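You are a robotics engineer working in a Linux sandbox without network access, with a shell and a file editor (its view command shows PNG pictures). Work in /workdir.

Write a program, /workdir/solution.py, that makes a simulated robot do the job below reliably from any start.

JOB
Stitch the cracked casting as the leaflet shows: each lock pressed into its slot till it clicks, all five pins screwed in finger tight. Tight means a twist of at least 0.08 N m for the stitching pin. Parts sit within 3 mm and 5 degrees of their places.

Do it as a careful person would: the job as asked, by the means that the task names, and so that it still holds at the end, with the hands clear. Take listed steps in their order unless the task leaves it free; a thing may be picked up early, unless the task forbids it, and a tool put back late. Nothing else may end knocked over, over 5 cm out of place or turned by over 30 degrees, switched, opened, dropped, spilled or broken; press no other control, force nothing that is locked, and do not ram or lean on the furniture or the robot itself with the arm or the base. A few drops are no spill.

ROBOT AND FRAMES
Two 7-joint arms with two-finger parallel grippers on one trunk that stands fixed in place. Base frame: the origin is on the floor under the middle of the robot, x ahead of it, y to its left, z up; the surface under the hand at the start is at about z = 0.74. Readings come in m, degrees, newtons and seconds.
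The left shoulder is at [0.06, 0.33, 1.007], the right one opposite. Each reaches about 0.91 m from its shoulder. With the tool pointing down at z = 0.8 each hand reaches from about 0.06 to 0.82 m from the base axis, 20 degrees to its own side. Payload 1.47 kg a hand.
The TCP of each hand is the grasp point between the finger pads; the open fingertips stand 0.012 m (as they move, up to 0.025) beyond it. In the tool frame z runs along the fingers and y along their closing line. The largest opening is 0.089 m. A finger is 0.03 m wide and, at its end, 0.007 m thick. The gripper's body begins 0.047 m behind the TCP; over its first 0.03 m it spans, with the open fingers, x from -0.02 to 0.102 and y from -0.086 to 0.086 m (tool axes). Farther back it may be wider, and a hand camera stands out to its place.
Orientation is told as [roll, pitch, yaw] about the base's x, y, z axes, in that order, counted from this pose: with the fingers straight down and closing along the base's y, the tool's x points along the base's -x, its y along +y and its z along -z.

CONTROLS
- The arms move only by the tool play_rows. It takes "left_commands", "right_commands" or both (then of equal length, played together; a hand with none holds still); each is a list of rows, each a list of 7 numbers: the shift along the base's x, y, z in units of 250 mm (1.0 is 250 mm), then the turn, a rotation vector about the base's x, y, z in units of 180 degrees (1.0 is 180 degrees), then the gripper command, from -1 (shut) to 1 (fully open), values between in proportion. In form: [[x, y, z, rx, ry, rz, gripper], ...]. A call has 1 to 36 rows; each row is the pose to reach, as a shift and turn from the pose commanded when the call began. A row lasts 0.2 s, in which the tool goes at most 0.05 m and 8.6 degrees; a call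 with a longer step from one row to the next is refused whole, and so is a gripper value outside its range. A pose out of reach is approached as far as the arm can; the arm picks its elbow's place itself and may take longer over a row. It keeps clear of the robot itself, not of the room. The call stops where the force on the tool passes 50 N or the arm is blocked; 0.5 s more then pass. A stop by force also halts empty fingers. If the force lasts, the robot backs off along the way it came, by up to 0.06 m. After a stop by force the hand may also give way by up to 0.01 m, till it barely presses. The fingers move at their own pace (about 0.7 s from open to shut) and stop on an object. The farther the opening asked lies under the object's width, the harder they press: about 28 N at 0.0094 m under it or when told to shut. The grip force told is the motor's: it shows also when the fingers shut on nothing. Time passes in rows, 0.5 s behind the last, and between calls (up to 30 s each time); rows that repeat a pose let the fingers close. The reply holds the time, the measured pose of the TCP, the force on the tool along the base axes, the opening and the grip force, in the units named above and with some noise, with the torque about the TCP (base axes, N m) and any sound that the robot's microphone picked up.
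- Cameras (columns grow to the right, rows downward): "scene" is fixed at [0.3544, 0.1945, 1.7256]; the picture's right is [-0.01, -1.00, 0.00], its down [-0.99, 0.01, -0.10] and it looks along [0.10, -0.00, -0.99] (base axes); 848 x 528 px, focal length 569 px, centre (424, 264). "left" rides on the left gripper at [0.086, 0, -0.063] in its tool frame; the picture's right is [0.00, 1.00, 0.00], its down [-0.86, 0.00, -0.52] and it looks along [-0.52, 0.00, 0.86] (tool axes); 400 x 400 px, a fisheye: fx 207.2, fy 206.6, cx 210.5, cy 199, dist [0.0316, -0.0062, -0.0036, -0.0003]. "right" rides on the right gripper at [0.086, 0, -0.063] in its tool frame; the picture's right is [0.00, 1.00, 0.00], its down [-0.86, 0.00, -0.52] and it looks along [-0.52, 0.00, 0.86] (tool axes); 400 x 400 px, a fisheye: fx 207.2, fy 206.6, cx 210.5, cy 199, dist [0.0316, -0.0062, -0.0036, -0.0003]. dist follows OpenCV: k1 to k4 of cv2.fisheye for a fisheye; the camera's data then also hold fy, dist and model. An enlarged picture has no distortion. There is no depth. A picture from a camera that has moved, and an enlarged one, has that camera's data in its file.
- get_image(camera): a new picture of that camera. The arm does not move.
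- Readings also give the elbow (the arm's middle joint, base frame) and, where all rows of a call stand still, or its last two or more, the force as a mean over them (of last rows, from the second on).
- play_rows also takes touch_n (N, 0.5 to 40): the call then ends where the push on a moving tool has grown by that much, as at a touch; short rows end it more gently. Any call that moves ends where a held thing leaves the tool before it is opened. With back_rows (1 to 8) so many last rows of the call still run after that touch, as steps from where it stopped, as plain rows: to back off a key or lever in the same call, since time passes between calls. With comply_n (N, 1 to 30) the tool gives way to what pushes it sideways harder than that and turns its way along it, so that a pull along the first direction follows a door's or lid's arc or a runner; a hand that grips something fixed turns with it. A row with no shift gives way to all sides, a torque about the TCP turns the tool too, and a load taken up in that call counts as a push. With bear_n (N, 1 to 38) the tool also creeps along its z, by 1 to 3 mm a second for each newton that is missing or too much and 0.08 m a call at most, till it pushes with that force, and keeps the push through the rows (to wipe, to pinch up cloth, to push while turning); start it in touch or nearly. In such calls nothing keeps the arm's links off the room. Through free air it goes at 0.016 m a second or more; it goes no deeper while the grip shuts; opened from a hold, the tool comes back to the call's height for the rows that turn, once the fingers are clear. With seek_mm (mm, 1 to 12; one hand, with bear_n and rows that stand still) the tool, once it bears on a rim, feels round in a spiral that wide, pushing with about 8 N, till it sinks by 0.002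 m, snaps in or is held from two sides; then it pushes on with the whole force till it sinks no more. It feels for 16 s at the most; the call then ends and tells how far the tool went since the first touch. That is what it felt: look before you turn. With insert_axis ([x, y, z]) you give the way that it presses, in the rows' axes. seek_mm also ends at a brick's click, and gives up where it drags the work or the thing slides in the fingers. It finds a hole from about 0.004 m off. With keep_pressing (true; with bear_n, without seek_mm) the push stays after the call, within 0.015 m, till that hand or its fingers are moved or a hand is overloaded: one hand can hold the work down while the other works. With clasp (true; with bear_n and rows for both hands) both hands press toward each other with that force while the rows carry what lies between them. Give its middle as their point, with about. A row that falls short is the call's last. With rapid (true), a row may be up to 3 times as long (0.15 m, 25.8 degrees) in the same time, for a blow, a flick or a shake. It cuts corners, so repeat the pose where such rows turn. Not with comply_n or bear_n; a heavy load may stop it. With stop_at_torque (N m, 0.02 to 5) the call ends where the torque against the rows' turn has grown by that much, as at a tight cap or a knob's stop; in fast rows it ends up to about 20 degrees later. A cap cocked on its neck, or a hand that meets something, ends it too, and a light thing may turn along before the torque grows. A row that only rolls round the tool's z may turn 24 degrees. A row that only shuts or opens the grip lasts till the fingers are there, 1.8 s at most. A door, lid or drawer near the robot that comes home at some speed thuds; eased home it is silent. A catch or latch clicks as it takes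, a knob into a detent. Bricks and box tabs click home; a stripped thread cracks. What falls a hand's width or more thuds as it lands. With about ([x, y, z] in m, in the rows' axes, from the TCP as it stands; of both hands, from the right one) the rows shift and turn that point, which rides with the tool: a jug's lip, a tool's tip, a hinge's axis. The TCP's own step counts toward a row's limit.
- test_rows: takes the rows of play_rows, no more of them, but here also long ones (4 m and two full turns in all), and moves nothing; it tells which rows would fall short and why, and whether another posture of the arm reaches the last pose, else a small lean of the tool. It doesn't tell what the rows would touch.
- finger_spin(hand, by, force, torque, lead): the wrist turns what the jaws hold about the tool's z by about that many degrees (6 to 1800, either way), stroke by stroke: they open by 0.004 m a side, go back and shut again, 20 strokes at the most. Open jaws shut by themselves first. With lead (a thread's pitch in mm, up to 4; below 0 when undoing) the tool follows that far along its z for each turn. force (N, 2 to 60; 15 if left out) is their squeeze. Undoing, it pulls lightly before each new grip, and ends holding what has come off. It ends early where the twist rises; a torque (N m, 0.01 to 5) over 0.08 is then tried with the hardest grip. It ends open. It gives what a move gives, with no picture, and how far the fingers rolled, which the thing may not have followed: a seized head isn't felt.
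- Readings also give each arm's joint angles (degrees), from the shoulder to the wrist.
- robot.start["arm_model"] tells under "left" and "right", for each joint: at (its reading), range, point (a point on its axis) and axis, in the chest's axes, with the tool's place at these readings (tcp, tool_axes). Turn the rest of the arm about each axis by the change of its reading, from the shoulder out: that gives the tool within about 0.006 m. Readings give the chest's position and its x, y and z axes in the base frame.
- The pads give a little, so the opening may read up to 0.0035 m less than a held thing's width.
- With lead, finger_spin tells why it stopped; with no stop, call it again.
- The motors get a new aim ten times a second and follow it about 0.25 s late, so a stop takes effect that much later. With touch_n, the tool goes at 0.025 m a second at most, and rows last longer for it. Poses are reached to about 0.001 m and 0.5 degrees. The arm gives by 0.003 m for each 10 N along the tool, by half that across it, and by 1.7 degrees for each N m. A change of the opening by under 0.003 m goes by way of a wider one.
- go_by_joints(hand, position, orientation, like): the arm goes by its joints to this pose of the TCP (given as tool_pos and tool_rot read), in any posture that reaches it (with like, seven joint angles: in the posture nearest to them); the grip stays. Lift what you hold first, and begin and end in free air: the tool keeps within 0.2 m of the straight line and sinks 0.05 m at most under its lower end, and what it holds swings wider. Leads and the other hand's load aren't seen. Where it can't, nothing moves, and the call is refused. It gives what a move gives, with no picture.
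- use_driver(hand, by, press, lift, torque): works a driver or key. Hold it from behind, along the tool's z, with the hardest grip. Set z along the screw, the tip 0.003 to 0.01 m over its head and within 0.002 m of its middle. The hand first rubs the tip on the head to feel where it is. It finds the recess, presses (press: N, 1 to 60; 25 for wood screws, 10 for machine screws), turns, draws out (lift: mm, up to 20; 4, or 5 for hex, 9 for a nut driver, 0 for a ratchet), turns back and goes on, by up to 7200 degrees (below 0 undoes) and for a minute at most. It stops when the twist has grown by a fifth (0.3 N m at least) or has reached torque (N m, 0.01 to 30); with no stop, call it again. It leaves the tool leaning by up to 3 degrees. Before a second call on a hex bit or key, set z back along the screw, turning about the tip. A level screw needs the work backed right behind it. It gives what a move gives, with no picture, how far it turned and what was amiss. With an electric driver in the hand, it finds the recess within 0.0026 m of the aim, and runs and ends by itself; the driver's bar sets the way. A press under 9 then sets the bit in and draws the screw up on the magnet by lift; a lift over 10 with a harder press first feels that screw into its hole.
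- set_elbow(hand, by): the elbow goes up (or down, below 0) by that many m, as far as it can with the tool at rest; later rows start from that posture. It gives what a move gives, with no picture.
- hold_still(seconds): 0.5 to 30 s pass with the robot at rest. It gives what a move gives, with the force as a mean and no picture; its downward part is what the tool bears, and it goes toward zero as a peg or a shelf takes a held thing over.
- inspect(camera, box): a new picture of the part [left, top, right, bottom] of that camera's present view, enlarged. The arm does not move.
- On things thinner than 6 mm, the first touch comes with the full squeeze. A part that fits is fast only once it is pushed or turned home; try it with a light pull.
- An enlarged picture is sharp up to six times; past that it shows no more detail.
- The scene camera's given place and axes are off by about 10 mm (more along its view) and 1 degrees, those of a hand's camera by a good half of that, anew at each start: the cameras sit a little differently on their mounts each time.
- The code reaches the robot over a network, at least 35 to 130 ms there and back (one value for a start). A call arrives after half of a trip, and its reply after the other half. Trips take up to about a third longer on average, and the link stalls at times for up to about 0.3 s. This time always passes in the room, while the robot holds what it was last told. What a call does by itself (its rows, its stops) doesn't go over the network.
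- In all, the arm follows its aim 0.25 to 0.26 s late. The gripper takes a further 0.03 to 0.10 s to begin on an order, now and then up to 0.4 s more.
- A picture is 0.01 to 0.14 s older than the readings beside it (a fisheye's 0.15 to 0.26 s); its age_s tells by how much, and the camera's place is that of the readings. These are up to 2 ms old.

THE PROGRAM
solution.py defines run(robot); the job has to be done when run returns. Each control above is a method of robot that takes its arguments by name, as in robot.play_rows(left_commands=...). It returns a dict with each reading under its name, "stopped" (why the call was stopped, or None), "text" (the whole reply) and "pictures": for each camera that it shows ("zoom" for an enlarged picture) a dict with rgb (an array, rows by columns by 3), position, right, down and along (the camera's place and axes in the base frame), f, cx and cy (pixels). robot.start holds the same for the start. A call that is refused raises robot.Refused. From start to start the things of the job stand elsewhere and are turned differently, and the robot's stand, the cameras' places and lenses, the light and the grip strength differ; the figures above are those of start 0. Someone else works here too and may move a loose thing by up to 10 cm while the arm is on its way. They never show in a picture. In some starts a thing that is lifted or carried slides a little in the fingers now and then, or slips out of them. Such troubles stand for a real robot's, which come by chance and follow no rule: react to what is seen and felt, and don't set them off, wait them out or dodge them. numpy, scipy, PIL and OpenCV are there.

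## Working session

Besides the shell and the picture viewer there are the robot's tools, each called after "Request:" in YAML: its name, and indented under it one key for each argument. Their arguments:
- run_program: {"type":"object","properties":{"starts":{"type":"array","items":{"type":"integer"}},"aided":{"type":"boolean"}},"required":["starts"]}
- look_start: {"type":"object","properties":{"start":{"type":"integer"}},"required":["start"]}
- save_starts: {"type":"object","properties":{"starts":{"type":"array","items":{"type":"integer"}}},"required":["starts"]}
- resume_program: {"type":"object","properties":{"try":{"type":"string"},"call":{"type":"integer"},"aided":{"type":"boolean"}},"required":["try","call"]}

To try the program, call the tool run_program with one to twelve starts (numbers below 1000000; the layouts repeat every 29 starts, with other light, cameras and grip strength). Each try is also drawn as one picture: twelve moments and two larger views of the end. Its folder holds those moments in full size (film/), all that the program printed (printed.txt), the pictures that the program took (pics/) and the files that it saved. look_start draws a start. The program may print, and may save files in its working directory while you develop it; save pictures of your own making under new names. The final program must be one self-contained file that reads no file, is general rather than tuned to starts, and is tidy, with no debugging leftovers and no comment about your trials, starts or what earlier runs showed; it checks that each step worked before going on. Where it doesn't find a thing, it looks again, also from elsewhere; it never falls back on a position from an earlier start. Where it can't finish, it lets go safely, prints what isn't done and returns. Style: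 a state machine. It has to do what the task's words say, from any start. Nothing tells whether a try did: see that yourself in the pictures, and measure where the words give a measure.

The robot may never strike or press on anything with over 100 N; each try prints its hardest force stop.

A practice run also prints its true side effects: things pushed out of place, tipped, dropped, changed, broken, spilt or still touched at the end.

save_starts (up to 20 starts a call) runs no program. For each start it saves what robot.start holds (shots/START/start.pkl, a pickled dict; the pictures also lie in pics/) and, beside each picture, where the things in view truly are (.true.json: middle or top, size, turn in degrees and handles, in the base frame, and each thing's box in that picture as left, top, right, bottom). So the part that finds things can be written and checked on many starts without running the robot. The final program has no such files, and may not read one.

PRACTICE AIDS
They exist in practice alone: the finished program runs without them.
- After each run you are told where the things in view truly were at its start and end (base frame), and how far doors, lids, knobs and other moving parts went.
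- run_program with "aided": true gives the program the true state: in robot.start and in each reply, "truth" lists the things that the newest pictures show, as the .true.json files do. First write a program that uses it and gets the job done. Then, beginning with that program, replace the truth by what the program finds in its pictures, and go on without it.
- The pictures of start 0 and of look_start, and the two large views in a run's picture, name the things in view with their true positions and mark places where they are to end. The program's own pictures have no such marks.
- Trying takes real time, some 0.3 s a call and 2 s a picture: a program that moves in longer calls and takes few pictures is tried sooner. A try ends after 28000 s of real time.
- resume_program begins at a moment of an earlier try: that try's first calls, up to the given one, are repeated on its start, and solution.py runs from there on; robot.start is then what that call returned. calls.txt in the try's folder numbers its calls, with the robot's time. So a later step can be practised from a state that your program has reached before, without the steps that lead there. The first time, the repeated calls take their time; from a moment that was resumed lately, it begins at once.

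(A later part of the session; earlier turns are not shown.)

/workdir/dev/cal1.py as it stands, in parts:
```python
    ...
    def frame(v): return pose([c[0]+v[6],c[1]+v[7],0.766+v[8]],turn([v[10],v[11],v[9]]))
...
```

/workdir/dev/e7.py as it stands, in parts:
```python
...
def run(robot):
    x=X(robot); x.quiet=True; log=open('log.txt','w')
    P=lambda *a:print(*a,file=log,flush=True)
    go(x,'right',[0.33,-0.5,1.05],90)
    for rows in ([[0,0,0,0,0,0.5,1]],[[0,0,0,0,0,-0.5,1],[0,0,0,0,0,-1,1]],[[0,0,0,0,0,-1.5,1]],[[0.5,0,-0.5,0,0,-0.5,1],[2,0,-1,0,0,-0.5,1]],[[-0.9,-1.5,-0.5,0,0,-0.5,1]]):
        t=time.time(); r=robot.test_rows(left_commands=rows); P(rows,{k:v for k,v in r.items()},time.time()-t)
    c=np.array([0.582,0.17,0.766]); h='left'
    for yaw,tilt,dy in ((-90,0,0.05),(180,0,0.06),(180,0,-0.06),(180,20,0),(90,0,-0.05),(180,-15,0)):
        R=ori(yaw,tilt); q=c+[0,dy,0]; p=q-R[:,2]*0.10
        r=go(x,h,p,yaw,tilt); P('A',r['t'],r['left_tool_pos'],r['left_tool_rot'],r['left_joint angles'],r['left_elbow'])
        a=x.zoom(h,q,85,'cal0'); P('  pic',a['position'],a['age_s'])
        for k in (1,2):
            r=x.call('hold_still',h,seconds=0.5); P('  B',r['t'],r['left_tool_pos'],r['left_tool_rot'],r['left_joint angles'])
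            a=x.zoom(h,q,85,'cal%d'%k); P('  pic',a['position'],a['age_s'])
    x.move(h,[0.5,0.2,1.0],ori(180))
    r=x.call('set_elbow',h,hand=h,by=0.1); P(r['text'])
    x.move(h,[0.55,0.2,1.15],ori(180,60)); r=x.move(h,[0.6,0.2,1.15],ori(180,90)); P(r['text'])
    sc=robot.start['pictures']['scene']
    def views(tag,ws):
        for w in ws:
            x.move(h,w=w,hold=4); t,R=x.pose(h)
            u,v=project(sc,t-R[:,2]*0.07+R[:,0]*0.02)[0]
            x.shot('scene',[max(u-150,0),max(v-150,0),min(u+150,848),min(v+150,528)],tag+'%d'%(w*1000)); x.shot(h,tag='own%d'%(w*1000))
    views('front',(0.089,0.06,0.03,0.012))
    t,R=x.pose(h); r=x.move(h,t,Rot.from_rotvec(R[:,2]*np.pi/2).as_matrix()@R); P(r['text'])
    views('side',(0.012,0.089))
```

```bash
cd /workdir/src; cat > a_head.py <<'E'
"""Stitch a cracked casting: press in six locks, then screw in five pins finger tight.

Everything is found with the hand cameras, which are first calibrated on the casting.
Lengths are in metres and angles in degrees; a pose is a 4 x 4 matrix in the base frame.
"""
import math
from collections import Counter, namedtuple
from enum import Enum, auto
from functools import lru_cache
from itertools import product

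import cv2
import numpy as np
from scipy import ndimage
from scipy.optimize import least_squares
from scipy.spatial.transform import Rotation

TABLE = 0.74
OPENING_MAX = 0.089
FINGER_HALF_WIDTH = 0.015

# The casting's frame lies in the middle of its top, with x along the slots.
CASTING_HEIGHT = 0.026
PLATE_HALF = (0.058, 0.130)
LUGS_HALF = (0.072, 0.105, 0.005)
SLOTS = ((7, -0.004, 0.063), (7, -0.002, 0.021), (5, -0.011, 0.105),  # lobes, x, y in the leaflet's order
         (5, 0.011, -0.021), (3, 0.006, -0.063), (3, 0.004, -0.105))
HOLES = ((-0.007, 0.084), (-0.004, 0.042), (0.005, 0.0), (0.010, -0.042), (0.004, -0.084))
SLOT_RADIUS, SLOT_DEPTH = 0.0053, 0.009
HOLE_RADIUS, HOLE_MOUTH = 0.0048, 0.005  # a pin drops so far before its thread takes

LOBE_RADIUS, LOBE_PITCH, LOCK_HEIGHT = 0.005, 0.011, 0.016
PIN_TIP = 0.0305  # from the middle of a pin's head to its tip
HEAD_HALF, HEAD_FLATS = 0.0085, 0.013
THREAD_PITCH, THREAD_TRAVEL = 0.0015, 0.009
TIGHT_TORQUE = 0.15  # N m: well over the 0.08 asked for, and still within what fingers pass on

RACK_HEIGHT = 0.018
LEAFLET_SLOPE, LEAFLET_FACE = 65.0, 0.30
E
cat > b_geom.py <<'E'


# ---------------------------------------------------------------------------- geometry

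UP = np.array([0.0, 0.0, 1.0])
TOOL_DOWN = np.diag([-1.0, 1.0, -1.0])


def turn(vector):
    """Rotation matrix of a rotation vector in degrees."""
    return Rotation.from_rotvec(vector, degrees=True).as_matrix()


def turn_between(start, end):
    """Rotation vector (base axes, degrees) that takes one pose's axes to another's."""
    return Rotation.from_matrix(end[:3, :3] @ start[:3, :3].T).as_rotvec(degrees=True)


def pose(position, axes=np.eye(3)):
    result = np.eye(4)
    result[:3, :3], result[:3, 3] = axes, position
    return result


def inverse(frame):
    return pose(-frame[:3, 3] @ frame[:3, :3], frame[:3, :3].T)


def shifted(frame, shift):
    return pose(frame[:3, 3] + shift, frame[:3, :3])


def moved(frame, change):
    """The pose after a shift (change[:3]) and a turn (change[3:]) in base axes."""
    return pose(frame[:3, 3] + change[:3], turn(change[3:6]) @ frame[:3, :3])


def nudged(frame, change):
    """The pose after a shift (change[:3]) and a turn (change[3:]) in its own axes."""
    return frame @ pose(change[:3], turn(change[3:6]))


def apply(frame, points):
    return np.asarray(points) @ frame[:3, :3].T + frame[:3, 3]


def unit(vector):
    return vector / np.maximum(np.linalg.norm(vector, axis=-1, keepdims=True), 1e-12)


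def distance(a, b):
    """Distance between the origins of two poses."""
    return float(np.linalg.norm(a[:3, 3] - b[:3, 3]))


def heading(vector):
    return math.degrees(math.atan2(vector[1], vector[0]))


def wrap(angle, period=360.0):
    return (angle + period / 2) % period - period / 2


def angle_between(a, b):
    return math.degrees(math.acos(np.clip(unit(a) @ unit(b), -1, 1)))


def tool_axes(yaw, pitch=0.0):
    """Tool axes with a level closing line. A pitch above 0 lifts the camera's side."""
    return turn([0, 0, yaw]) @ turn([0, pitch, 0]) @ TOOL_DOWN


def tool_yaw(tool):
    return heading(tool[:3, 1]) - 90.0


def tool_lean(tool):
    return angle_between(tool[:3, 2], -UP)


def ring(radius, z, count=24, x=0.0, phase=0.0):
    a = np.radians(phase + np.arange(count) * 360.0 / count)
    return np.c_[x + radius * np.cos(a), radius * np.sin(a), np.full(count, z)]


def corners(xs, ys, zs):
    return np.array(list(product(xs, ys, zs)), float)


def grid(radius, step):
    """Level offsets that fill a disc."""
    steps = np.arange(-int(radius / step), int(radius / step) + 1) * step
    offsets = corners(steps, steps, [0.0])
    return offsets[np.linalg.norm(offsets, axis=1) <= radius]


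class Box(namedtuple("Box", "frame half")):
    def distances(self, points):
        """Distance of each point from the box, below 0 inside it."""
        beyond = np.abs((points - self.frame[:3, 3]) @ self.frame[:3, :3]) - self.half
        return np.linalg.norm(np.maximum(beyond, 0), axis=-1) + np.minimum(beyond.max(-1), 0)


# ---------------------------------------------------------------------------- shapes

def fingertip(opening):
    """How far the fingertips stand beyond the TCP."""
    return float(np.interp(opening, [0, 0.03, 0.045, 0.06, 0.075, 0.089],
                           [0.0245, 0.0243, 0.023, 0.0208, 0.0168, 0.012]))


def taper(front, back, spacing):
    """Points on the skin of a block between two rectangles, each given as (xs, ys, z)."""
    ends = np.array([corners(xs, ys, [z]).reshape(2, 2, 3) for xs, ys, z in (front, back)])
    for axis in range(3):
        count = math.ceil(np.linalg.norm(np.diff(ends, axis=axis), axis=-1).max() / spacing) + 1
        ends = np.linspace(ends.take(0, axis), ends.take(1, axis), count, axis=axis)
    skin = np.ones(ends.shape[:3], bool)
    skin[1:-1, 1:-1, 1:-1] = False
    return ends[skin]


@lru_cache(maxsize=None)
def gripper_pieces(opening_mm):
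    """The gripper as convex pieces (tool axes): those of the fingers, and those behind them."""
    inner, tip = opening_mm / 2000, fingertip(opening_mm / 1000)
    knuckle_y = np.interp(opening_mm, [0, 12, 30, 60, 89], [0.052, 0.057, 0.065, 0.077, 0.086])
    knuckle_z = np.interp(opening_mm, [0, 12, 30, 60, 89], [-0.032, -0.035, -0.042, -0.051, -0.064])
    pad, plate, link = (-FINGER_HALF_WIDTH, FINGER_HALF_WIDTH), (-0.011, 0.011), (-0.014, 0.014)
    finger = [taper((pad, (inner, inner + 0.007), tip), (pad, (inner, inner + 0.007), tip - 0.045), 0.004),
              taper((plate, (inner + 0.007, inner + 0.014), tip - 0.011),
                    (plate, (inner + 0.007, inner + 0.014), tip - 0.045), 0.007)]
    linkage = [taper((link, (inner + 0.002, inner + 0.020), tip - 0.036),
                     (link, (min(inner, 0.03), knuckle_y), knuckle_z), 0.009),
               taper((link, (0.03, knuckle_y), knuckle_z), (link, (0.03, 0.05), -0.095), 0.012)]
    body = [taper(((-0.025, 0.025), (-0.05, 0.05), -0.044), ((-0.038, 0.038), (-0.047, 0.047), -0.145), 0.013),
            taper(((-0.058, -0.03), (-0.022, 0.022), -0.076), ((-0.058, -0.03), (-0.022, 0.022), -0.12), 0.013),
            taper(((0.073, 0.098), (-0.014, 0.014), -0.063), ((0.06, 0.108), (-0.014, 0.014), -0.09), 0.012),
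            taper(((-0.045, 0.045), (-0.045, 0.045), -0.145), ((-0.06, 0.06), (-0.06, 0.06), -0.30), 0.03)]
    return finger + [p * [1, -1, 1] for p in finger], body + linkage + [p * [1, -1, 1] for p in linkage]


class Shape:
    """A kind of part: its convex pieces, points inside it, and the ways it can come to rest."""

    def __init__(self, name, pieces, probes, upright, toppled):
        self.name, self.pieces, self.probes = name, pieces, np.array(probes, float)
        self.colour = "steel" if name == "pin" else "gold"
        self.skin = np.vstack(pieces)
        self.upright = upright
        self.rests = upright + toppled
        low, high = self.skin.min(0), self.skin.max(0)
        self.middle, self.half = (low + high) / 2, (high - low) / 2

    def rest_height(self, axes):
        """Height of the origin over the surface that the part rests on."""
        return -float((self.skin @ axes[2]).min())

    def box(self, frame):
        return Box(frame @ pose(self.middle), self.half)


def lobe_places(lobes):
    return (np.arange(lobes) - (lobes - 1) / 2) * LOBE_PITCH


def lock_shape(name, lobes):
    """A lock, with its origin in its middle and x along it."""
    xs, top = lobe_places(lobes), LOCK_HEIGHT / 2
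    pieces = [np.vstack([ring(LOBE_RADIUS, -top, 20, x), ring(LOBE_RADIUS, top, 20, x)]) for x in xs]
    pieces.append(corners(xs[[0, -1]], (-0.0025, 0.0025), (-top, top)))
    upright = [turn([0, 0, yaw]) for yaw in range(0, 180, 10)]
    return Shape(name, pieces, corners(xs, [0], (-0.005, 0.005)), upright, [a @ turn([90, 0, 0]) for a in upright])


def pin_shape():
    """A pin, with its origin in the middle of its head, z towards its top and y across two flats."""
    corner = HEAD_FLATS / math.sqrt(3)
    profiles = ([(0.0036, 0.0), (0.0044, 0.001), (0.0046, 0.0185), (0.0025, 0.0205)], [(0.0025, 0.02), (0.0025, 0.023)])
    pieces = [np.vstack([ring(radius, z - PIN_TIP, 20) for radius, z in profile]) for profile in profiles]
    pieces.append(np.vstack([ring(corner, -HEAD_HALF, 6), ring(corner, HEAD_HALF, 6)]))
    toppled = [turn([0, 0, yaw]) @ turn([lean, 0, 0])
               for lean, step in ((30, 30), (58, 20), (85, 15)) for yaw in range(0, 360, step)]
    probes = corners([0], [0], (0.005, 0.0, -0.005, -0.014, -0.02, -0.027))
    return Shape("pin", pieces, probes, [np.eye(3)], toppled)


LOCKS = {7: lock_shape("long lock", 7), 5: lock_shape("medium lock", 5), 3: lock_shape("short lock", 3)}
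PIN = pin_shape()


def casting_rims():
    """Points on the rims of the slots and holes, with their outward directions."""
    points, outward, around = [], [], ring(1.0, 0.0)
    for lobes, x, y in SLOTS:
        for i, offset in enumerate(lobe_places(lobes)):
            ends = ((i == 0) & (around[:, 0] < 0)) | ((i == lobes - 1) & (around[:, 0] > 0))
            outward.append(around[(np.abs(around[:, 1]) > 0.75) | ends])
            points.append([x + offset, y, 0] + SLOT_RADIUS * outward[-1])
    for x, y in HOLES:
        outward.append(around)
        points.append([x, y, 0] + HOLE_RADIUS * around)
    return points, outward


RIM_POINTS, RIM_OUTWARD = casting_rims()
E
cat > c_view.py <<'E'


# ---------------------------------------------------------------------------- pictures

class View:
    """A picture of a hand's camera, taken with the tool at this pose and the fingers this far apart."""

    def __init__(self, picture, lens, tool, opening):
        self.picture, self.lens, self.tool, self.opening = picture, lens, tool, opening
        self.focal = np.array([picture["f"], picture.get("fy", picture["f"])], float)
        self.centre = np.array([picture["cx"], picture["cy"]], float) - 0.5
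        self.dist = picture.get("dist")
        self.cache = {}

    @property
    def camera(self):
        return self.tool @ self.lens.mount

    def project(self, points, camera=None):
        camera = self.camera if camera is None else camera
        local = (np.asarray(points) - camera[:3, 3]) @ camera[:3, :3]
        if self.dist is None:
            return local[..., :2] / np.maximum(local[..., 2:], 1e-3) * self.focal + self.centre
        off_axis = np.hypot(local[..., :1], local[..., 1:2]) + 1e-12
        theta = np.minimum(np.arctan2(off_axis, local[..., 2:]), 1.5)
        return local[..., :2] * (self.bend(theta) / off_axis) * self.focal + self.centre

    def bend(self, theta):
        return theta * np.polyval([*self.dist[::-1], 1.0], theta * theta)

    def scale(self, point):
        """Pixels per metre at a point."""
        return self.focal[0] / np.linalg.norm(point - self.camera[:3, 3])

    def sample(self, image, pixels):
        """The image's values at these pixels, 0 outside it."""
        spots = np.asarray(pixels, np.float32).reshape(-1, 2)
        padded = np.resize(spots, (math.ceil(max(len(spots), 1) / 1024), 1024, 2))
        return cv2.remap(image, padded, None, cv2.INTER_LINEAR).ravel()[:len(spots)].reshape(pixels.shape[:-1])

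    def cover(self, pieces, frame):
        """Mask of the pixels that convex pieces cover."""
        mask, camera = np.zeros(self.picture["rgb"].shape[:2], np.uint8), self.camera
        for piece in pieces:
            points = apply(frame, piece)
            points = points[(points - camera[:3, 3]) @ camera[:3, 2] > 0.01]
            if len(points) > 2:
                hull = cv2.convexHull((16 * self.project(points)).round().astype(np.int32))
                cv2.fillConvexPoly(mask, hull, 1, shift=4)
        return mask

    def layer(self, name):
        """One of the images that are worked out from the picture (see the layer_ methods)."""
        if name not in self.cache:
            self.cache[name] = getattr(self, "layer_" + name)().astype(np.float32)
        return self.cache[name]

    def layer_rgb(self):
        smooth = cv2.GaussianBlur(np.float32(self.picture["rgb"]), (0, 0), 1.0 if self.dist is None else 0.6)
        return np.moveaxis(smooth, 2, 0)

    def layer_clear(self):
        """1 where the picture shows the room, 0 on the robot's own hand and outside the lens."""
        fingers, behind = gripper_pieces(round(1000 * self.opening))
        hidden = self.cover(fingers + behind[:1] + behind[4:], self.tool)
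        if self.dist is not None:
            rows, columns = np.indices(hidden.shape)
            hidden[np.hypot(columns - self.centre[0], rows - self.centre[1]) > 1.02 * self.focal[0]] = 1
        rim = 2 * math.ceil(self.lens.doubt * self.focal[0] / 0.11) + 1
        return 1 - cv2.dilate(hidden, np.ones((rim, rim), np.uint8), borderValue=1)

    def layer_blue(self):
        r, _, b = self.layer("rgb")
        return (b - r) / (b + r + 10)

    def layer_red(self):
        r, g, _ = self.layer("rgb")
        return (r - g) / (r + g + 10)

    def layer_slot_edge(self):
        green = self.layer("rgb")[1]
        return -green / max(np.percentile(green, 75), 20.0)

    def layer_gold_edge(self):
        r, g, b = self.layer("rgb")
        return (np.minimum(r, 1.25 * g) - b) / (0.5 * (r + b) + 60)

    def layer_steel_edge(self):
        return -np.log(self.layer("rgb").max(0) + 12)

    def layer_mat(self):
        """1 where a pixel looks like the mat, down to -1 where it does not; so too the next layers."""
        return np.clip(4 * self.layer("blue") / self.lens.mat_blue - 2.2, -1, 1)

    def layer_gold(self):
        warm = (self.lens.grey_blue - self.layer("blue") - 0.07) / 0.08
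        yellow = (0.155 + self.lens.grey_red - self.layer("red")) / 0.025
        return self.evidence(np.minimum(warm, yellow))

    def layer_steel(self):
        brightest = self.layer("rgb").max(0)
        size = 2 * round(0.012 * self.focal[0] / (self.camera[2, 3] - TABLE)) + 1
        around = cv2.morphologyEx(brightest, cv2.MORPH_CLOSE, np.ones((size, size), np.uint8))
        light, blue = brightest / (around + 1), self.layer("blue")
        neutral = np.minimum(blue - self.lens.grey_blue + 0.10, 0.09 + self.lens.grey_red - self.layer("red")) / 0.04
        unlike_mat = (1.12 - light - 0.5 * np.maximum(blue / self.lens.mat_blue, 0)) / 0.15
        return self.evidence(np.minimum(np.minimum(unlike_mat, (0.8 - light) / 0.1), neutral))

    def evidence(self, likeness):
        """Only the bare mat rules a part out in full: any other thing might hide it."""
        return np.clip(likeness, -0.75 - 0.25 * self.layer("mat"), 1) * self.layer("clear")


class Outline(namedtuple("Outline", "view points normals where layer least")):
    """Points of a model's outline (model axes) near the place where, with their outward normals in one view."""

    def edges(self, pixels, reach):
        """Offset along each normal to the best edge within reach (pixels), and its weight."""
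        step = max(0.5, reach / 12)
        span, count = math.ceil(max(1.0, step) / step), math.ceil(reach / step)
        offsets = np.arange(-count - span - 1, count + span + 2) * step
        spots = np.clip(pixels[:, None] + offsets[:, None] * self.normals[:, None],
                        0, np.array(self.view.layer("clear").shape[::-1]) - 1)
        profile = self.view.sample(self.view.layer(self.layer), spots)
        drop, offsets = profile[:, :-2 * span] - profile[:, 2 * span:], offsets[span + 1:-span - 1]
        before, middle, after = drop[:, :-2], drop[:, 1:-1], drop[:, 2:]
        peak = (middle >= before) & (middle > after) & (middle > 0)
        merit = np.where(peak, middle * np.exp(-0.5 * (offsets / reach) ** 2), 0)
        rows, best = np.arange(len(pixels)), merit.argmax(1)
        a, b, c = before[rows, best], middle[rows, best], after[rows, best]
        found = offsets[best] + step * 0.5 * (a - c) / np.minimum(a - 2 * b + c, -1e-9)
        weight = np.clip(b / self.least - 0.5, 0, 1) * (merit[rows, best] > 0)
        return np.where(weight > 0, found, 0.0), weight


def rim_outline(view, casting, rims, hidden=None):
    """Outline of the slots and holes with these numbers, less what the mask hidden covers."""
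    points, outward = (np.vstack([group[i] for i in rims]) for group in (RIM_POINTS, RIM_OUTWARD))
    pixels = view.project(apply(casting, points))
    along = view.project(apply(casting, points + 1e-4 * np.cross(UP, outward))) - pixels
    normals = unit(np.c_[-along[:, 1], along[:, 0]])
    seen = view.sample(view.layer("clear") if hidden is None else view.layer("clear") * (1 - hidden), pixels) > 0.9
    return Outline(view, points[seen], normals[seen], casting[:3, 3], "slot_edge", 0.08)


def silhouette(view, shape, frame, above=-1.0):
    """Outline of a part at this pose, as far as it is higher than above."""
    hulls = []
    for piece in shape.pieces:
        pixels = view.project(apply(frame, piece))
        order = cv2.convexHull(pixels.astype(np.float32), returnPoints=False)[:, 0]
        sides = np.roll(pixels[order], -1, 0) - pixels[order]
        hulls.append((piece[order], pixels[order], sides, unit(np.c_[sides[:, 1], -sides[:, 0]])))
    gap = max(0.0006 * view.scale(frame[:3, 3]), 0.7)
    points, normals = [], []
    for i, (vertices, pixels, sides, outward) in enumerate(hulls):
        run = np.r_[0, np.cumsum(np.linalg.norm(sides, axis=1))]
        at = np.arange(gap / 2, run[-1], gap)
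        side = np.searchsorted(run, at, "right") - 1
        share = ((at - run[side]) / (run[side + 1] - run[side]))[:, None]
        spots = pixels[side] + share * sides[side]
        on_model = vertices[side] + share * (np.roll(vertices, -1, 0) - vertices)[side]
        keep = (view.sample(view.layer("clear"), spots) > 0.9) & (apply(frame, on_model)[:, 2] > above)
        for j, (_, other, _, other_outward) in enumerate(hulls):
            if j != i:
                keep &= (spots @ other_outward.T - np.sum(other * other_outward, 1)).max(1) > 0.3
        points.append(on_model[keep])
        normals.append(outward[side][keep])
    return Outline(view, np.vstack(points), np.vstack(normals), frame[:3, 3], shape.colour + "_edge", 0.06)


def fit_edges(outlines_of, pixels_of, spread, reaches, start=None):
    """Fit parameters so that model outlines lie on the pictures' edges, looking ever less far for them.

    spread is how far from 0 each parameter is believed to be (0 holds it). Returns the
    parameters and, for each outline, the share of its points that lie on an edge.
    """
    spread = np.array(spread, float)
    values, free = np.zeros(len(spread)) if start is None else np.array(start), np.flatnonzero(spread)
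    for reach in reaches:
        slopes, gaps, weights = [], [], []
        for outline in outlines_of(values):
            if len(outline.points) >= 8:
                pixels, scale = pixels_of(values, outline), outline.view.scale(outline.where)
                offsets, weight = outline.edges(pixels, max(reach * scale, 1.5))
                trials = [values + 0.01 * spread * (np.arange(len(spread)) == i) for i in free]
                slopes.append(np.array([np.sum((pixels_of(trial, outline) - pixels) * outline.normals, 1)
                                        for trial in trials]).T / (0.01 * scale))
                gaps.append(offsets / scale)
                weights.append(weight)
        if not slopes:
            break
        slopes, gaps, weights = np.vstack(slopes), np.concatenate(gaps), np.concatenate(weights)
        step = np.zeros(len(free))
        for softness in (1.0, 0.5, 0.25, 0.15, 0.15):
            trust = weights / (1 + ((gaps - slopes @ step) / (softness * reach)) ** 2) / (0.6 * reach) ** 2
            step = np.linalg.solve(slopes.T @ (slopes * trust[:, None]) + np.eye(len(free)),
                                   slopes.T @ (gaps * trust) - values[free] / spread[free])
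        values[free] += step * spread[free]
    support = []
    for outline in outlines_of(values):
        if len(outline.points) < 8:
            support.append(0.0)
            continue
        tolerance = max(0.0004 * outline.view.scale(outline.where), 0.7)
        offsets, weight = outline.edges(pixels_of(values, outline), 3 * tolerance)
        support.append(float(np.mean(weight * (np.abs(offsets) < tolerance))))
    return values, support
E
cat > ../dev/lib.py <<'E'
import glob,pickle,sys,os,time
SRC='/workdir/src/'
exec(''.join(open(f).read() for f in sorted(glob.glob(SRC+'[a-z]_*.py'))))
np.set_printoptions(precision=4,suppress=True,linewidth=200)
def toolpose(read,h): return pose(read[h+'_tool_pos'],Rotation.from_euler('xyz',read[h+'_tool_rot'],degrees=True).as_matrix()@TOOL_DOWN)
def load(pattern): return [pickle.load(open(f,'rb')) for f in sorted(glob.glob(pattern))]
def save(name,ims,cols=4,scale=1):
    ims=[cv2.resize(np.ascontiguousarray(i if i.ndim==3 else np.dstack([i]*3)).astype(np.uint8),None,fx=scale,fy=scale,interpolation=cv2.INTER_AREA if scale<1 else cv2.INTER_CUBIC) for i in ims]
    h=max(i.shape[0] for i in ims);w=max(i.shape[1] for i in ims);W=np.zeros((h*((len(ims)+cols-1)//cols),w*min(cols,len(ims)),3),np.uint8)
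    for k,i in enumerate(ims): W[(k//cols)*h:(k//cols)*h+i.shape[0],(k%cols)*w:(k%cols)*w+i.shape[1]]=i
    cv2.imwrite('/workdir/v/'+name+'.png',W[...,::-1])
def draw(view,items,z=1,text=None,mask=True):
    im=cv2.resize(np.array(view.picture['rgb']),None,fx=z,fy=z,interpolation=cv2.INTER_CUBIC)
    if mask:
        c,_=cv2.findContours(cv2.resize(view.layer('clear').astype(np.uint8),None,fx=z,fy=z),cv2.RETR_LIST,cv2.CHAIN_APPROX_NONE); cv2.drawContours(im,c,-1,(0,160,255),1)
    for P in items:
        for u in view.project(P) if len(P) else []:
            u=((u+.5)*z-.5).round().astype(int)
            if 0<=u[0]<im.shape[1] and 0<=u[1]<im.shape[0]: im[u[1],u[0]]=(0,255,0)
    if text: cv2.putText(im,text,(3,14),0,0.45,(255,255,0),1)
    return im
E
cd ../dev; cat > t4.py <<'E'
from lib import *
# colour statistics over all starts
for s in range(29):
    st=pickle.load(open(f'../shots/{s}/start.pkl','rb')); out=[]
    for h in('left','right'):
        rgb=cv2.GaussianBlur(np.float32(st['pictures'][h]['rgb']),(0,0),1); r,g,b=np.moveaxis(rgb,2,0)
        blue=(b-r)/(b+r+10); red=(r-g)/(r+g+10)
        m=blue>0.12; body=(slice(385,398),slice(170,230))
        out.append(f"{h} mat {np.median(blue[m]):.2f} {np.percentile(blue[m],10):.2f} {np.percentile(blue[m],90):.2f} b {np.median(b[m]):.0f} | body blue {np.median(blue[body]):.3f} red {np.median(red[body]):.3f}")
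    print(s,*out)
E
python3 t4.py
```

```text
0 left mat 0.15 0.13 0.27 b 122 | body blue -0.031 red 0.016 right mat 0.16 0.14 0.18 b 110 | body blue -0.019 red 0.013
1 left mat 0.21 0.19 0.23 b 125 | body blue 0.026 red -0.020 right mat 0.18 0.16 0.20 b 101 | body blue 0.002 red 0.003
2 left mat 0.23 0.20 0.33 b 123 | body blue 0.039 red -0.031 right mat 0.18 0.16 0.20 b 138 | body blue -0.005 red -0.013
3 left mat 0.20 0.18 0.22 b 130 | body blue 0.028 red -0.012 right mat 0.18 0.15 0.19 b 131 | body blue 0.003 red 0.003
4 left mat 0.16 0.14 0.17 b 120 | body blue -0.021 red 0.017 right mat 0.16 0.14 0.18 b 131 | body blue -0.012 red 0.007
5 left mat 0.20 0.18 0.22 b 143 | body blue 0.024 red -0.012 right mat 0.19 0.16 0.20 b 130 | body blue -0.010 red -0.001
6 left mat 0.16 0.14 0.17 b 101 | body blue -0.020 red 0.008 right mat 0.16 0.14 0.18 b 85 | body blue -0.022 red 0.006
7 left mat 0.16 0.14 0.18 b 117 | body blue -0.003 red 0.007 right mat 0.14 0.13 0.16 b 103 | body blue -0.039 red 0.023
8 left mat 0.20 0.18 0.32 b 104 | body blue 0.023 red 0.001 right mat 0.21 0.19 0.23 b 103 | body blue 0.041 red -0.014
9 left mat 0.19 0.16 0.33 b 89 | body blue 0.002 red -0.004 right mat 0.20 0.18 0.21 b 106 | body blue 0.020 red -0.017
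10 left mat 0.20 0.18 0.26 b 119 | body blue 0.026 red -0.015 right mat 0.24 0.21 0.26 b 128 | body blue 0.072 red -0.040
11 left mat 0.18 0.16 0.31 b 106 | body blue 0.000 red -0.004 right mat 0.17 0.15 0.19 b 112 | body blue 0.001 red -0.003
12 left mat 0.14 0.12 0.19 b 95 | body blue -0.033 red 0.016 right mat 0.12 0.12 0.12 b 92 | body blue -0.071 red 0.036
13 left mat 0.14 0.12 0.27 b 92 | body blue -0.055 red 0.031 right mat 0.16 0.14 0.19 b 93 | body blue -0.021 red 0.003
14 left mat 0.21 0.18 0.23 b 129 | body blue 0.032 red -0.003 right mat 0.23 0.18 0.24 b 121 | body blue 0.043 red -0.018
15 left mat 0.27 0.18 0.29 b 138 | body blue -0.074 red 0.042 right mat 0.15 0.13 0.17 b 112 | body blue -0.019 red 0.017
16 left mat 0.16 0.14 0.29 b 101 | body blue -0.016 red 0.004 right mat 0.17 0.15 0.20 b 110 | body blue 0.004 red -0.006
17 left mat 0.18 0.15 0.20 b 102 | body blue 0.002 red -0.007 right mat 0.15 0.13 0.17 b 99 | body blue -0.015 red 0.005
18 left mat 0.18 0.16 0.31 b 99 | body blue -0.006 red -0.002 right mat 0.17 0.15 0.19 b 101 | body blue 0.003 red -0.004
19 left mat 0.17 0.15 0.30 b 78 | body blue -0.023 red 0.008 right mat 0.14 0.12 0.16 b 123 | body blue -0.043 red 0.016
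20 left mat 0.15 0.13 0.17 b 132 | body blue -0.036 red 0.025 right mat 0.15 0.13 0.17 b 108 | body blue -0.025 red 0.023
21 left mat 0.20 0.18 0.27 b 119 | body blue 0.021 red -0.017 right mat 0.17 0.15 0.20 b 131 | body blue -0.004 red -0.008
22 left mat 0.19 0.16 0.22 b 129 | body blue 0.013 red -0.006 right mat 0.20 0.17 0.22 b 158 | body blue 0.025 red -0.015
23 left mat 0.14 0.13 0.16 b 111 | body blue -0.027 red 0.007 right mat 0.15 0.14 0.19 b 110 | body blue -0.010 red -0.008
24 left mat 0.14 0.12 0.27 b 88 | body blue -0.055 red 0.025 right mat 0.13 0.12 0.13 b 99 | body blue -0.066 red 0.040
25 left mat 0.17 0.15 0.19 b 107 | body blue -0.004 red 0.002 right mat 0.17 0.15 0.19 b 111 | body blue -0.019 red 0.005
26 left mat 0.15 0.13 0.29 b 114 | body blue -0.025 red 0.010 right mat 0.14 0.13 0.15 b 113 | body blue -0.045 red 0.020
27 left mat 0.16 0.14 0.18 b 129 | body blue 0.001 red -0.010 right mat 0.18 0.15 0.21 b 135 | body blue 0.023 red -0.022
28 left mat 0.26 0.16 0.28 b 119 | body blue 0.089 red -0.066 right mat 0.19 0.17 0.21 b 116 | body blue 0.020 red -0.025
```

```bash
cd /workdir/src; python3 - <<'E'
s=open('c_view.py').read()
s=s.replace('''class View:
    """A picture of a hand's camera''','''class Lens:
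    """What is known of a hand's camera: its pose on the tool, the doubt in that, and its colour balance."""

    def __init__(self, picture, tool):
        axes = Rotation.from_matrix(np.c_[picture["right"], picture["down"], picture["along"]]).as_matrix()
        self.given = self.mount = inverse(tool) @ pose(picture["position"], axes)
        self.doubt, self.gains, self.calibrated = 0.012, np.ones(3), False


class View:
    """A picture of a hand's camera''')
s=s.replace("return np.moveaxis(smooth, 2, 0)","return np.moveaxis(smooth * self.lens.gains, 2, 0)")
s=s.replace('4 * self.layer("blue") / self.lens.mat_blue - 2.2','4 * self.layer("blue") / MAT_BLUE - 2.2')
s=s.replace('(self.lens.grey_blue - self.layer("blue") - 0.07) / 0.08','(-0.07 - self.layer("blue")) / 0.08')
s=s.replace('(0.155 + self.lens.grey_red - self.layer("red"))','(0.155 - self.layer("red"))')
s=s.replace('np.minimum(blue - self.lens.grey_blue + 0.10, 0.09 + self.lens.grey_red - self.layer("red"))','np.minimum(blue + 0.10, 0.09 - self.layer("red"))')
s=s.replace('blue / self.lens.mat_blue','blue / MAT_BLUE')
open('c_view.py','w').write(s)
s=open('a_head.py').read()
s=s.replace("RACK_HEIGHT =","MAT_BLUE = 0.2  # (blue - red) / (blue + red) of the mat\nRACK_HEIGHT =")
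open('a_head.py','w').write(s)
E
cat > d_casting.py <<'E'


# ---------------------------------------------------------------------------- finding the casting

def level_grid(centre, radius, step):
    """Square grid of points on a level plane, with x growing along its columns and y along its rows."""
    steps = np.arange(-round(radius / step), round(radius / step) + 1) * step
    return centre + np.stack([*np.meshgrid(steps, steps), np.zeros((len(steps), len(steps)))], -1)


@lru_cache(maxsize=None)
def casting_template(yaw, step):
    """The pattern of slots and holes from above, and the mask of the plate round it."""
    points = level_grid(np.zeros(3), 0.14, step) @ turn([0, 0, yaw])
    centres = [(x + offset, y) for lobes, x, y in SLOTS for offset in lobe_places(lobes)] + list(HOLES)
    nearest = np.linalg.norm(points[:, :, None, :2] - np.array(centres), axis=-1).min(-1)
    pattern = np.clip((SLOT_RADIUS - nearest) / step + 0.5, 0, 1)
    plate = np.all(np.abs(points[..., :2]) < np.array(PLATE_HALF) - 0.005, -1)
    return np.float32(pattern), np.uint8(plate)


def match_casting(view, centre, radius, yaws, step):
    """Where the casting seems to be in one view, at the height of centre, and how well it matches."""
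    points = level_grid(centre, radius + 0.14, step)
    redness = (np.clip(view.layer("red"), 0.03, 0.25) - 0.03) * view.layer("clear")
    picture = view.sample(redness, view.project(points))
    picture[::2, ::2] += 0.01
    best = (-1.0, None)
    for yaw in yaws:
        pattern, plate = casting_template(round(yaw), step)
        scores = np.nan_to_num(cv2.matchTemplate(picture, pattern, cv2.TM_CCOEFF_NORMED, mask=plate), posinf=0)
        _, score, _, (column, row) = cv2.minMaxLoc(scores)
        if score > best[0]:
            best = (score, pose(points[row + len(plate) // 2, column + len(plate) // 2], turn([0, 0, round(yaw)])))
    return best


def match_casting_near(view, casting, radius):
    """As match_casting, for a camera whose height is in doubt, near an expected pose."""
    yaws = heading(casting[:3, 0]) + np.arange(-4, 5, 2)
    return max((match_casting(view, casting[:3, 3] + UP * rise, radius, yaws, 0.002)
                for rise in np.arange(-0.018, 0.02, 0.006)), key=lambda match: match[0])


def balance_colours(lens, views, castings):
    """Set the camera's gains so that the casting's plate comes out grey."""
    plate = corners(np.linspace(-0.045, 0.045, 10), np.linspace(-0.12, 0.12, 25), [0])
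    samples = []
    for view, casting in zip(views, castings):
        pixels = view.project(apply(casting, plate))
        seen = view.sample(view.layer("clear"), pixels) > 0.9
        colours = np.array([view.sample(channel, pixels[seen]) for channel in view.layer("rgb")]).T
        samples.append((colours / (colours.mean(1, keepdims=True) + 1))[colours.max(1) < 245])
    if sum(map(len, samples)) > 20:
        lens.gains = lens.gains / np.median(np.vstack(samples), 0)
        lens.gains /= lens.gains.mean()


def calibrate(lens, views, casting, casting_doubt):
    """Fit the camera's mount and the casting's pose to views of the casting; None if they do not agree."""
    spread = np.r_[[0.008] * 3, [0.8] * 3, casting_doubt, casting_doubt, min(casting_doubt, 0.002), 0, 0,
                   200 * casting_doubt]
    matches = [(view, *match_casting_near(view, casting, 0.04)) for view in views]
    matches = [(view, seeming) for view, score, seeming in matches if score > 0.3]
    if len(matches) < 2:
        return None
    marks = corners((-0.03, 0.03), (-0.06, 0.06), [0])
    seen = [view.project(apply(seeming, marks)) for view, seeming in matches]

    def project(values, view, points):
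        return view.project(apply(moved(casting, values[6:]), points), view.tool @ nudged(lens.given, values[:6]))

    def misses(shares):
        return np.concatenate([shares] + [(project(shares * spread, view, marks) - pixels).ravel()
                                          / (0.001 * view.scale(casting[:3, 3]))
                                          for (view, _), pixels in zip(matches, seen)])

    def outlines(values):
        lens.mount = nudged(lens.given, values[:6])
        return [rim_outline(view, moved(casting, values[6:]), range(len(RIM_POINTS))) for view, _ in matches]

    before = lens.mount
    values, support = fit_edges(outlines, lambda values, outline: project(values, outline.view, outline.points),
                                spread, (0.004, 0.003, 0.002, 0.002, 0.001, 0.001, 0.0006, 0.0006),
                                least_squares(misses, np.zeros(12), loss="soft_l1").x * spread)
    if sum(share > 0.7 for share in support) < max(2, 0.6 * len(support)):
        lens.mount = before
        return None
    lens.doubt, lens.calibrated = 0.0012, True
    balance_colours(lens, views, [moved(casting, values[6:])] * len(views))
    return moved(casting, values[6:])


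def refit_casting(view, casting, rims, hidden=None):
    """The casting's pose as this view shows it, by the rims with these numbers; None if they are not there."""
    values, support = fit_edges(lambda values: [rim_outline(view, moved(casting, values), rims, hidden)],
                                lambda values, outline: view.project(apply(moved(casting, values), outline.points)),
                                (0.002, 0.002, 0, 0, 0, 0.3), (0.003, 0.002, 0.001, 0.0006, 0.0006))
    return moved(casting, values) if support[0] > 0.5 else None
E
cd ../dev; cat > t5.py <<'E'
from lib import *
C={27:(0.532,0.12),9:(0.682,0.12),1:(0.632,0.22),5:(0.632,0.07)}
out={}
for s,c in C.items():
  st=pickle.load(open(f'../shots/{s}/start.pkl','rb'))
  for h in ('left','right'):
    lens=Lens(st['pictures'][h],toolpose(st,h))
    mk=lambda pat:[View(p,lens,toolpose(p['read'],h),p['read'][h+'_grip_width']) for p in load(f'../runs/009_start{s}/*_{pat}.pkl') if p['cam']==h]
    t=time.time(); M=[match_casting(v,np.array([*v.tool[:2,3],0.766]),0.3,range(0,360,6),0.003) for v in mk('survey')]
    print(s,h,[(round(a,2),b[:2,3]-c,round(heading(b[:3,0]))) for a,b in M],round(time.time()-t,1))
    cast=max(M,key=lambda m:m[0])[1]; t=time.time()
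    V=mk('cal')+mk('calfull')[:1]+mk('survey')
    r=calibrate(lens,V,cast,0.015)
    if r is not None: print('   ',r[:3,3]-[*c,0.766],heading(r[:3,0]),(inverse(lens.given)@lens.mount)[:3,3],lens.gains,round(time.time()-t,1)); out[s,h]=(lens.mount,lens.gains,r)
pickle.dump(out,open('cal.pk','wb'))
E
python3 t5.py
```

```text
27 left [(0.37, array([-0.0405,  0.4621]), -90), (0.66, array([-0.002 ,  0.0054]), 0)] 3.4
    [-0.0002  0.0003  0.0005] -0.40335581660613085 [ 0.0021  0.0044 -0.0047] [0.9974 0.9831 1.0195] 3.4
27 right [(0.46, array([-0.0023,  0.0018]), 0), (0.82, array([-0.005 ,  0.0025]), 0)] 1.7
    [-0.0001  0.0002 -0.0011] 0.3047105875528213 [-0.0056 -0.0023  0.0016] [1.0191 0.9827 0.9983] 2.3
9 left [(0.31, array([-0.0895,  0.4528]), -90), (0.75, array([ 0.0043, -0.0046]), 0)] 1.8
    [ 0.0002  0.0002 -0.0011] 0.8135611536544052 [-0.0036 -0.003   0.0023] [1.0085 0.9911 1.0003] 2.2
9 right [(0.29, array([-0.0849, -0.3947]), -102), (0.69, array([ 0.0011, -0.0071]), 0)] 1.7
    [ 0.0002 -0.0006 -0.0002] 0.6050093939935376 [ 0.0016  0.0007 -0.0023] [1.0234 0.9861 0.9905] 1.3
1 left [(0.45, array([0.0001, 0.0037]), 0), (0.72, array([-0.0018, -0.003 ]), 0)] 1.7
    [-0.0002  0.0003 -0.0003] -0.18260700423935305 [-0.0011 -0.0022 -0.0107] [1.0406 0.9876 0.9718] 2.6
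1 right [(0.28, array([-0.1114, -0.534 ]), 72), (0.75, array([ 0.0009, -0.0032]), 0)] 1.8
    [ 0.0042 -0.0007 -0.0007] 0.5070974096247062 [ 0.0009  0.0052 -0.01  ] [1.0009 1.0047 0.9944] 1.1
5 left [(0.3, array([-0.1287,  0.4674]), -90), (0.71, array([0.0037, 0.0065]), 0)] 1.9
    [ 0.0003  0.     -0.0004] -0.03797410034334387 [0.0004 0.0066 0.0148] [1.0236 0.9923 0.9841] 2.2
5 right [(0.4, array([-0.0044,  0.003 ]), 0), (0.8, array([-0.0037,  0.0035]), 0)] 1.7
    [-0.0002  0.      0.0003] 0.33009638593045193 [-0.003  -0.0031  0.0032] [1.0076 0.9929 0.9995] 2.2
```

```bash
cd /workdir/dev; cat > t6.py <<'E'
from lib import *
st=pickle.load(open(f'../shots/0/start.pkl','rb')); h='left'
for pat in ('cal0','cal1','cal2'):
  for sel in ([0,1,2,3,4,5],[0,1,2,4],[0,2,3,4],[0,2,3]):
    lens=Lens(st['pictures'][h],toolpose(st,h))
    V=[View(p,lens,toolpose(p['read'],h),p['read'][h+'_grip_width']) for p in load(f'../runs/010_start0/*_{pat}.pkl')]
    V=[V[i] for i in sel]
    r=calibrate(lens,V,pose([0.589,0.163,0.766],turn([0,0,2])),0.015)
    sup=[fit_edges(lambda v:[rim_outline(w,r,range(11))],lambda v,o:o.view.project(apply(r,o.points)),[0],[])[1][0] for w in V]
    d=inverse(lens.given)@lens.mount
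    print(pat,sel,(r[:3,3]-[.582,.17,0.766])*1e3,round(heading(r[:3,0]),2),d[:3,3]*1e3,turn_between(np.eye(4),d),np.round(sup,2))
V=[View(p,lens,toolpose(p['read'],h),p['read'][h+'_grip_width']) for p in load(f'../runs/010_start0/*_own*.pkl')]
V+=[View(p,lens,toolpose(p['read'],h),p['read'][h+'_grip_width']) for p in load(f'../runs/006_start0/*_overpin*.pkl')]
save('m',[draw(v,[]) for v in V],4)
E
python3 t6.py
```

```text
cal0 [0, 1, 2, 3, 4, 5] [ 0.4257 -0.201   0.5939] -0.75 [ 6.5303  2.0213 -8.7709] [-0.6298 -0.7638  0.6614] [1.   0.35 0.   1.   1.   1.  ]
cal0 [0, 1, 2, 4] [ 0.4499 -0.2367 -0.3649] -0.79 [ 6.3598  1.4193 -7.7647] [-0.6631 -0.7246  0.7101] [1.   0.32 0.   1.  ]
cal0 [0, 2, 3, 4] [ 0.4695 -0.2365  0.2257] -0.81 [ 5.9434  2.0941 -8.4083] [-0.5675 -0.5987  0.8381] [1. 0. 1. 1.]
cal0 [0, 2, 3] [0.6357 0.3149 1.3175] -0.04 [ 4.8764  1.7344 -9.5973] [-0.6655 -0.3678  0.0784] [1. 0. 1.]
cal1 [0, 1, 2, 3, 4, 5] [0.0817 0.0319 0.07  ] -0.01 [ 5.0434  1.4849 -8.1547] [-0.7197 -0.378   0.0335] [1.   1.   0.   1.   1.   0.98]
cal1 [0, 1, 2, 4] [ 0.0383  0.0533 -0.5005] -0.07 [ 5.1256  0.9334 -7.5847] [-0.7847 -0.388   0.0658] [1. 1. 0. 1.]
cal1 [0, 2, 3, 4] [0.0252 0.0479 0.9207] -0.01 [ 4.8943  1.5955 -8.7798] [-0.8041 -0.337   0.0339] [1. 0. 1. 1.]
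cal1 [0, 2, 3] [-0.0047 -0.2288  0.2291] -0.34 [ 5.5516  1.7564 -8.1416] [-0.7365 -0.4836  0.3462] [1. 0. 1.]
cal2 [0, 1, 2, 3, 4, 5] [ 0.0747 -0.018   0.0627] 0.02 [ 5.1286  1.6207 -8.2196] [-0.6789 -0.4024 -0.0079] [1. 1. 0. 1. 1. 1.]
cal2 [0, 1, 2, 4] [ 0.0077 -0.0085 -0.443 ] 0.01 [ 5.1191  0.9429 -7.6661] [-0.7858 -0.4026 -0.0289] [1. 1. 0. 1.]
cal2 [0, 2, 3, 4] [-0.0199  0.0215  1.1133] 0.07 [ 4.7142  1.9063 -9.1394] [-0.7365 -0.2854 -0.0395] [1. 0. 1. 1.]
cal2 [0, 2, 3] [-0.0926  0.1717  1.662 ] 0.2 [ 4.4827  2.067  -9.6833] [-0.7384 -0.2588 -0.1483] [1. 0. 1.]
```

View /workdir/v/m.png

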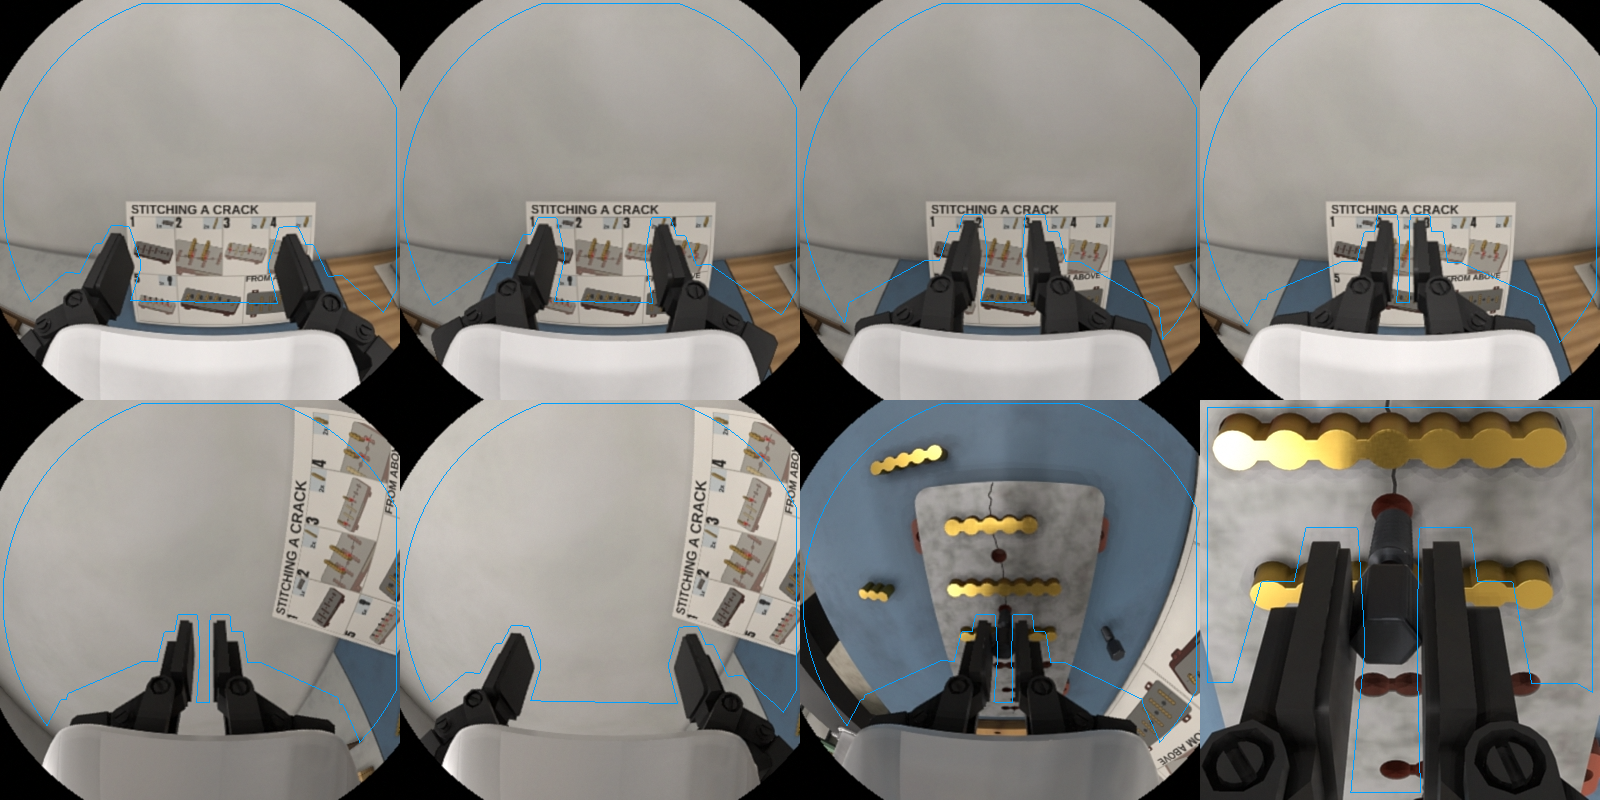

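```bash
cd /workdir/dev; cat > t6.py <<'E'
from lib import *
st=pickle.load(open(f'../shots/0/start.pkl','rb')); h='left'
lens=Lens(st['pictures'][h],toolpose(st,h))
V=[View(p,lens,toolpose(p['read'],h),p['read'][h+'_grip_width']) for p in load(f'../runs/010_start0/*_cal1.pkl')]
r=calibrate(lens,V,pose([0.589,0.163,0.766],turn([0,0,2])),0.015)
for v in V: v.cache.clear()
save('m',[draw(v,[apply(r,np.vstack(RIM_POINTS))]) for v in V],3)
pickle.dump((lens.mount,lens.gains,r),open('cal0.pk','wb'))
E
python3 t6.py
```

```text
(no output)
```

View /workdir/v/m.png

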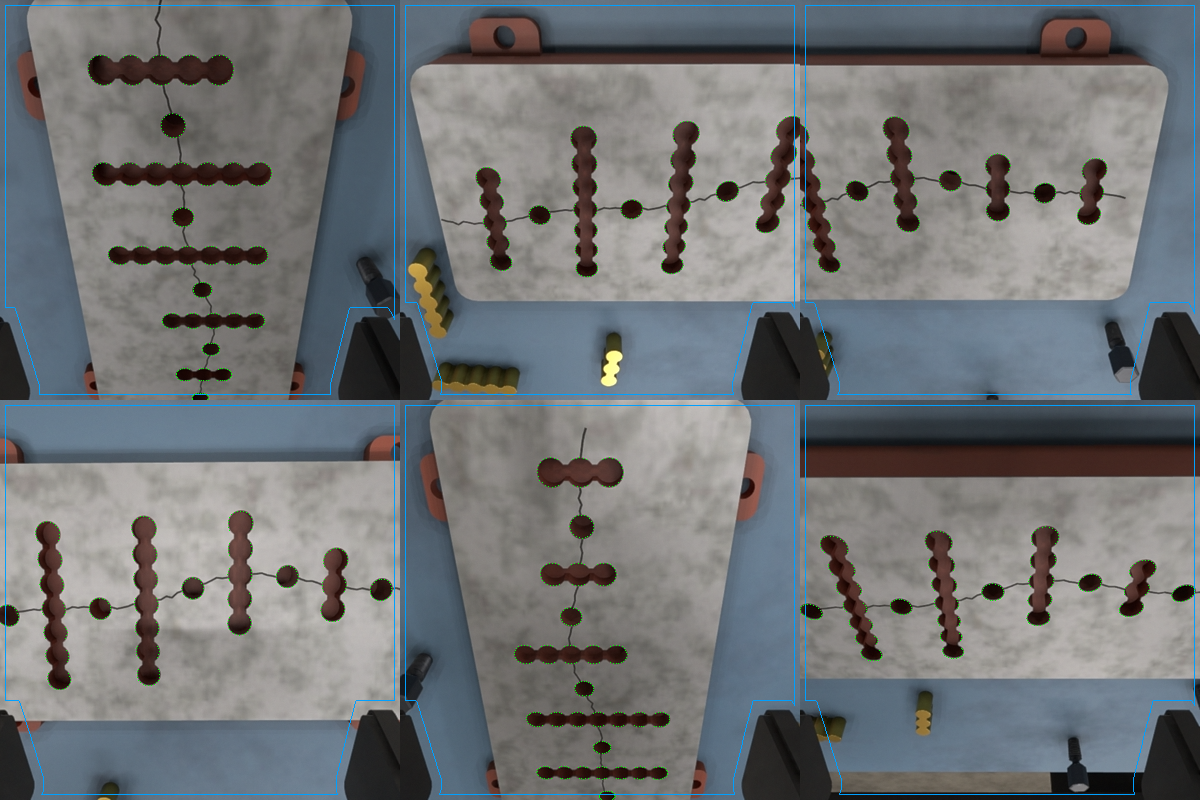

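```bash
cd /workdir/dev; cat > t6b.py <<'E'
from lib import *
st=pickle.load(open(f'../shots/0/start.pkl','rb')); h='left'
lens=Lens(st['pictures'][h],toolpose(st,h))
V=[View(p,lens,toolpose(p['read'],h),p['read'][h+'_grip_width']) for p in load(f'../runs/010_start0/*_cal1.pkl')]
c=pose([0.589,0.163,0.766],turn([0,0,2]))
for v in V:
    s,m=match_casting_near(v,c,0.04); print(s,m[:3,3],heading(m[:3,0]),v.layer('clear').mean())
r=calibrate(lens,V,c,0.015)
for v in V:
    o=rim_outline(v,r,range(11)); off,w=o.edges(v.project(apply(r,o.points)),3); print(len(o.points),np.mean(w),np.abs(off).mean())
E
python3 t6b.py
```

```text
0.8081991076469421 [0.579 0.167 0.754] 0.0 0.5651125
0.6977724432945251 [0.583 0.173 0.76 ] 0.0 0.5634375
0.5466048121452332 [0.583 0.173 0.76 ] 0.0 0.5634437
0.7288285493850708 [0.585 0.173 0.76 ] 0.0 0.5630625
0.7138659358024597 [0.587 0.173 0.754] 0.0 0.56303126
0.7042145729064941 [0.581 0.173 0.76 ] 0.0 0.56303126
131 1.0 0.08283646652059104
131 1.0 0.1504446851597914
0 nan nan
89 1.0 0.3904021632938719
47 1.0 0.2077288285413004
100 1.0 0.5092007837351411
numpy/_core/fromnumeric.py:3860: RuntimeWarning: Mean of empty slice.
  return _methods._mean(a, axis=axis, dtype=dtype,
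numpy/_core/_methods.py:144: RuntimeWarning: invalid value encountered in divide
  ret = ret.dtype.type(ret / rcount)
/workdir/dev/t6b.py:10: RuntimeWarning: Mean of empty slice.
  o=rim_outline(v,r,range(11)); off,w=o.edges(v.project(apply(r,o.points)),3); print(len(o.points),np.mean(w),np.abs(off).mean())
numpy/_core/_methods.py:144: RuntimeWarning: invalid value encountered in scalar divide
  ret = ret.dtype.type(ret / rcount)
```

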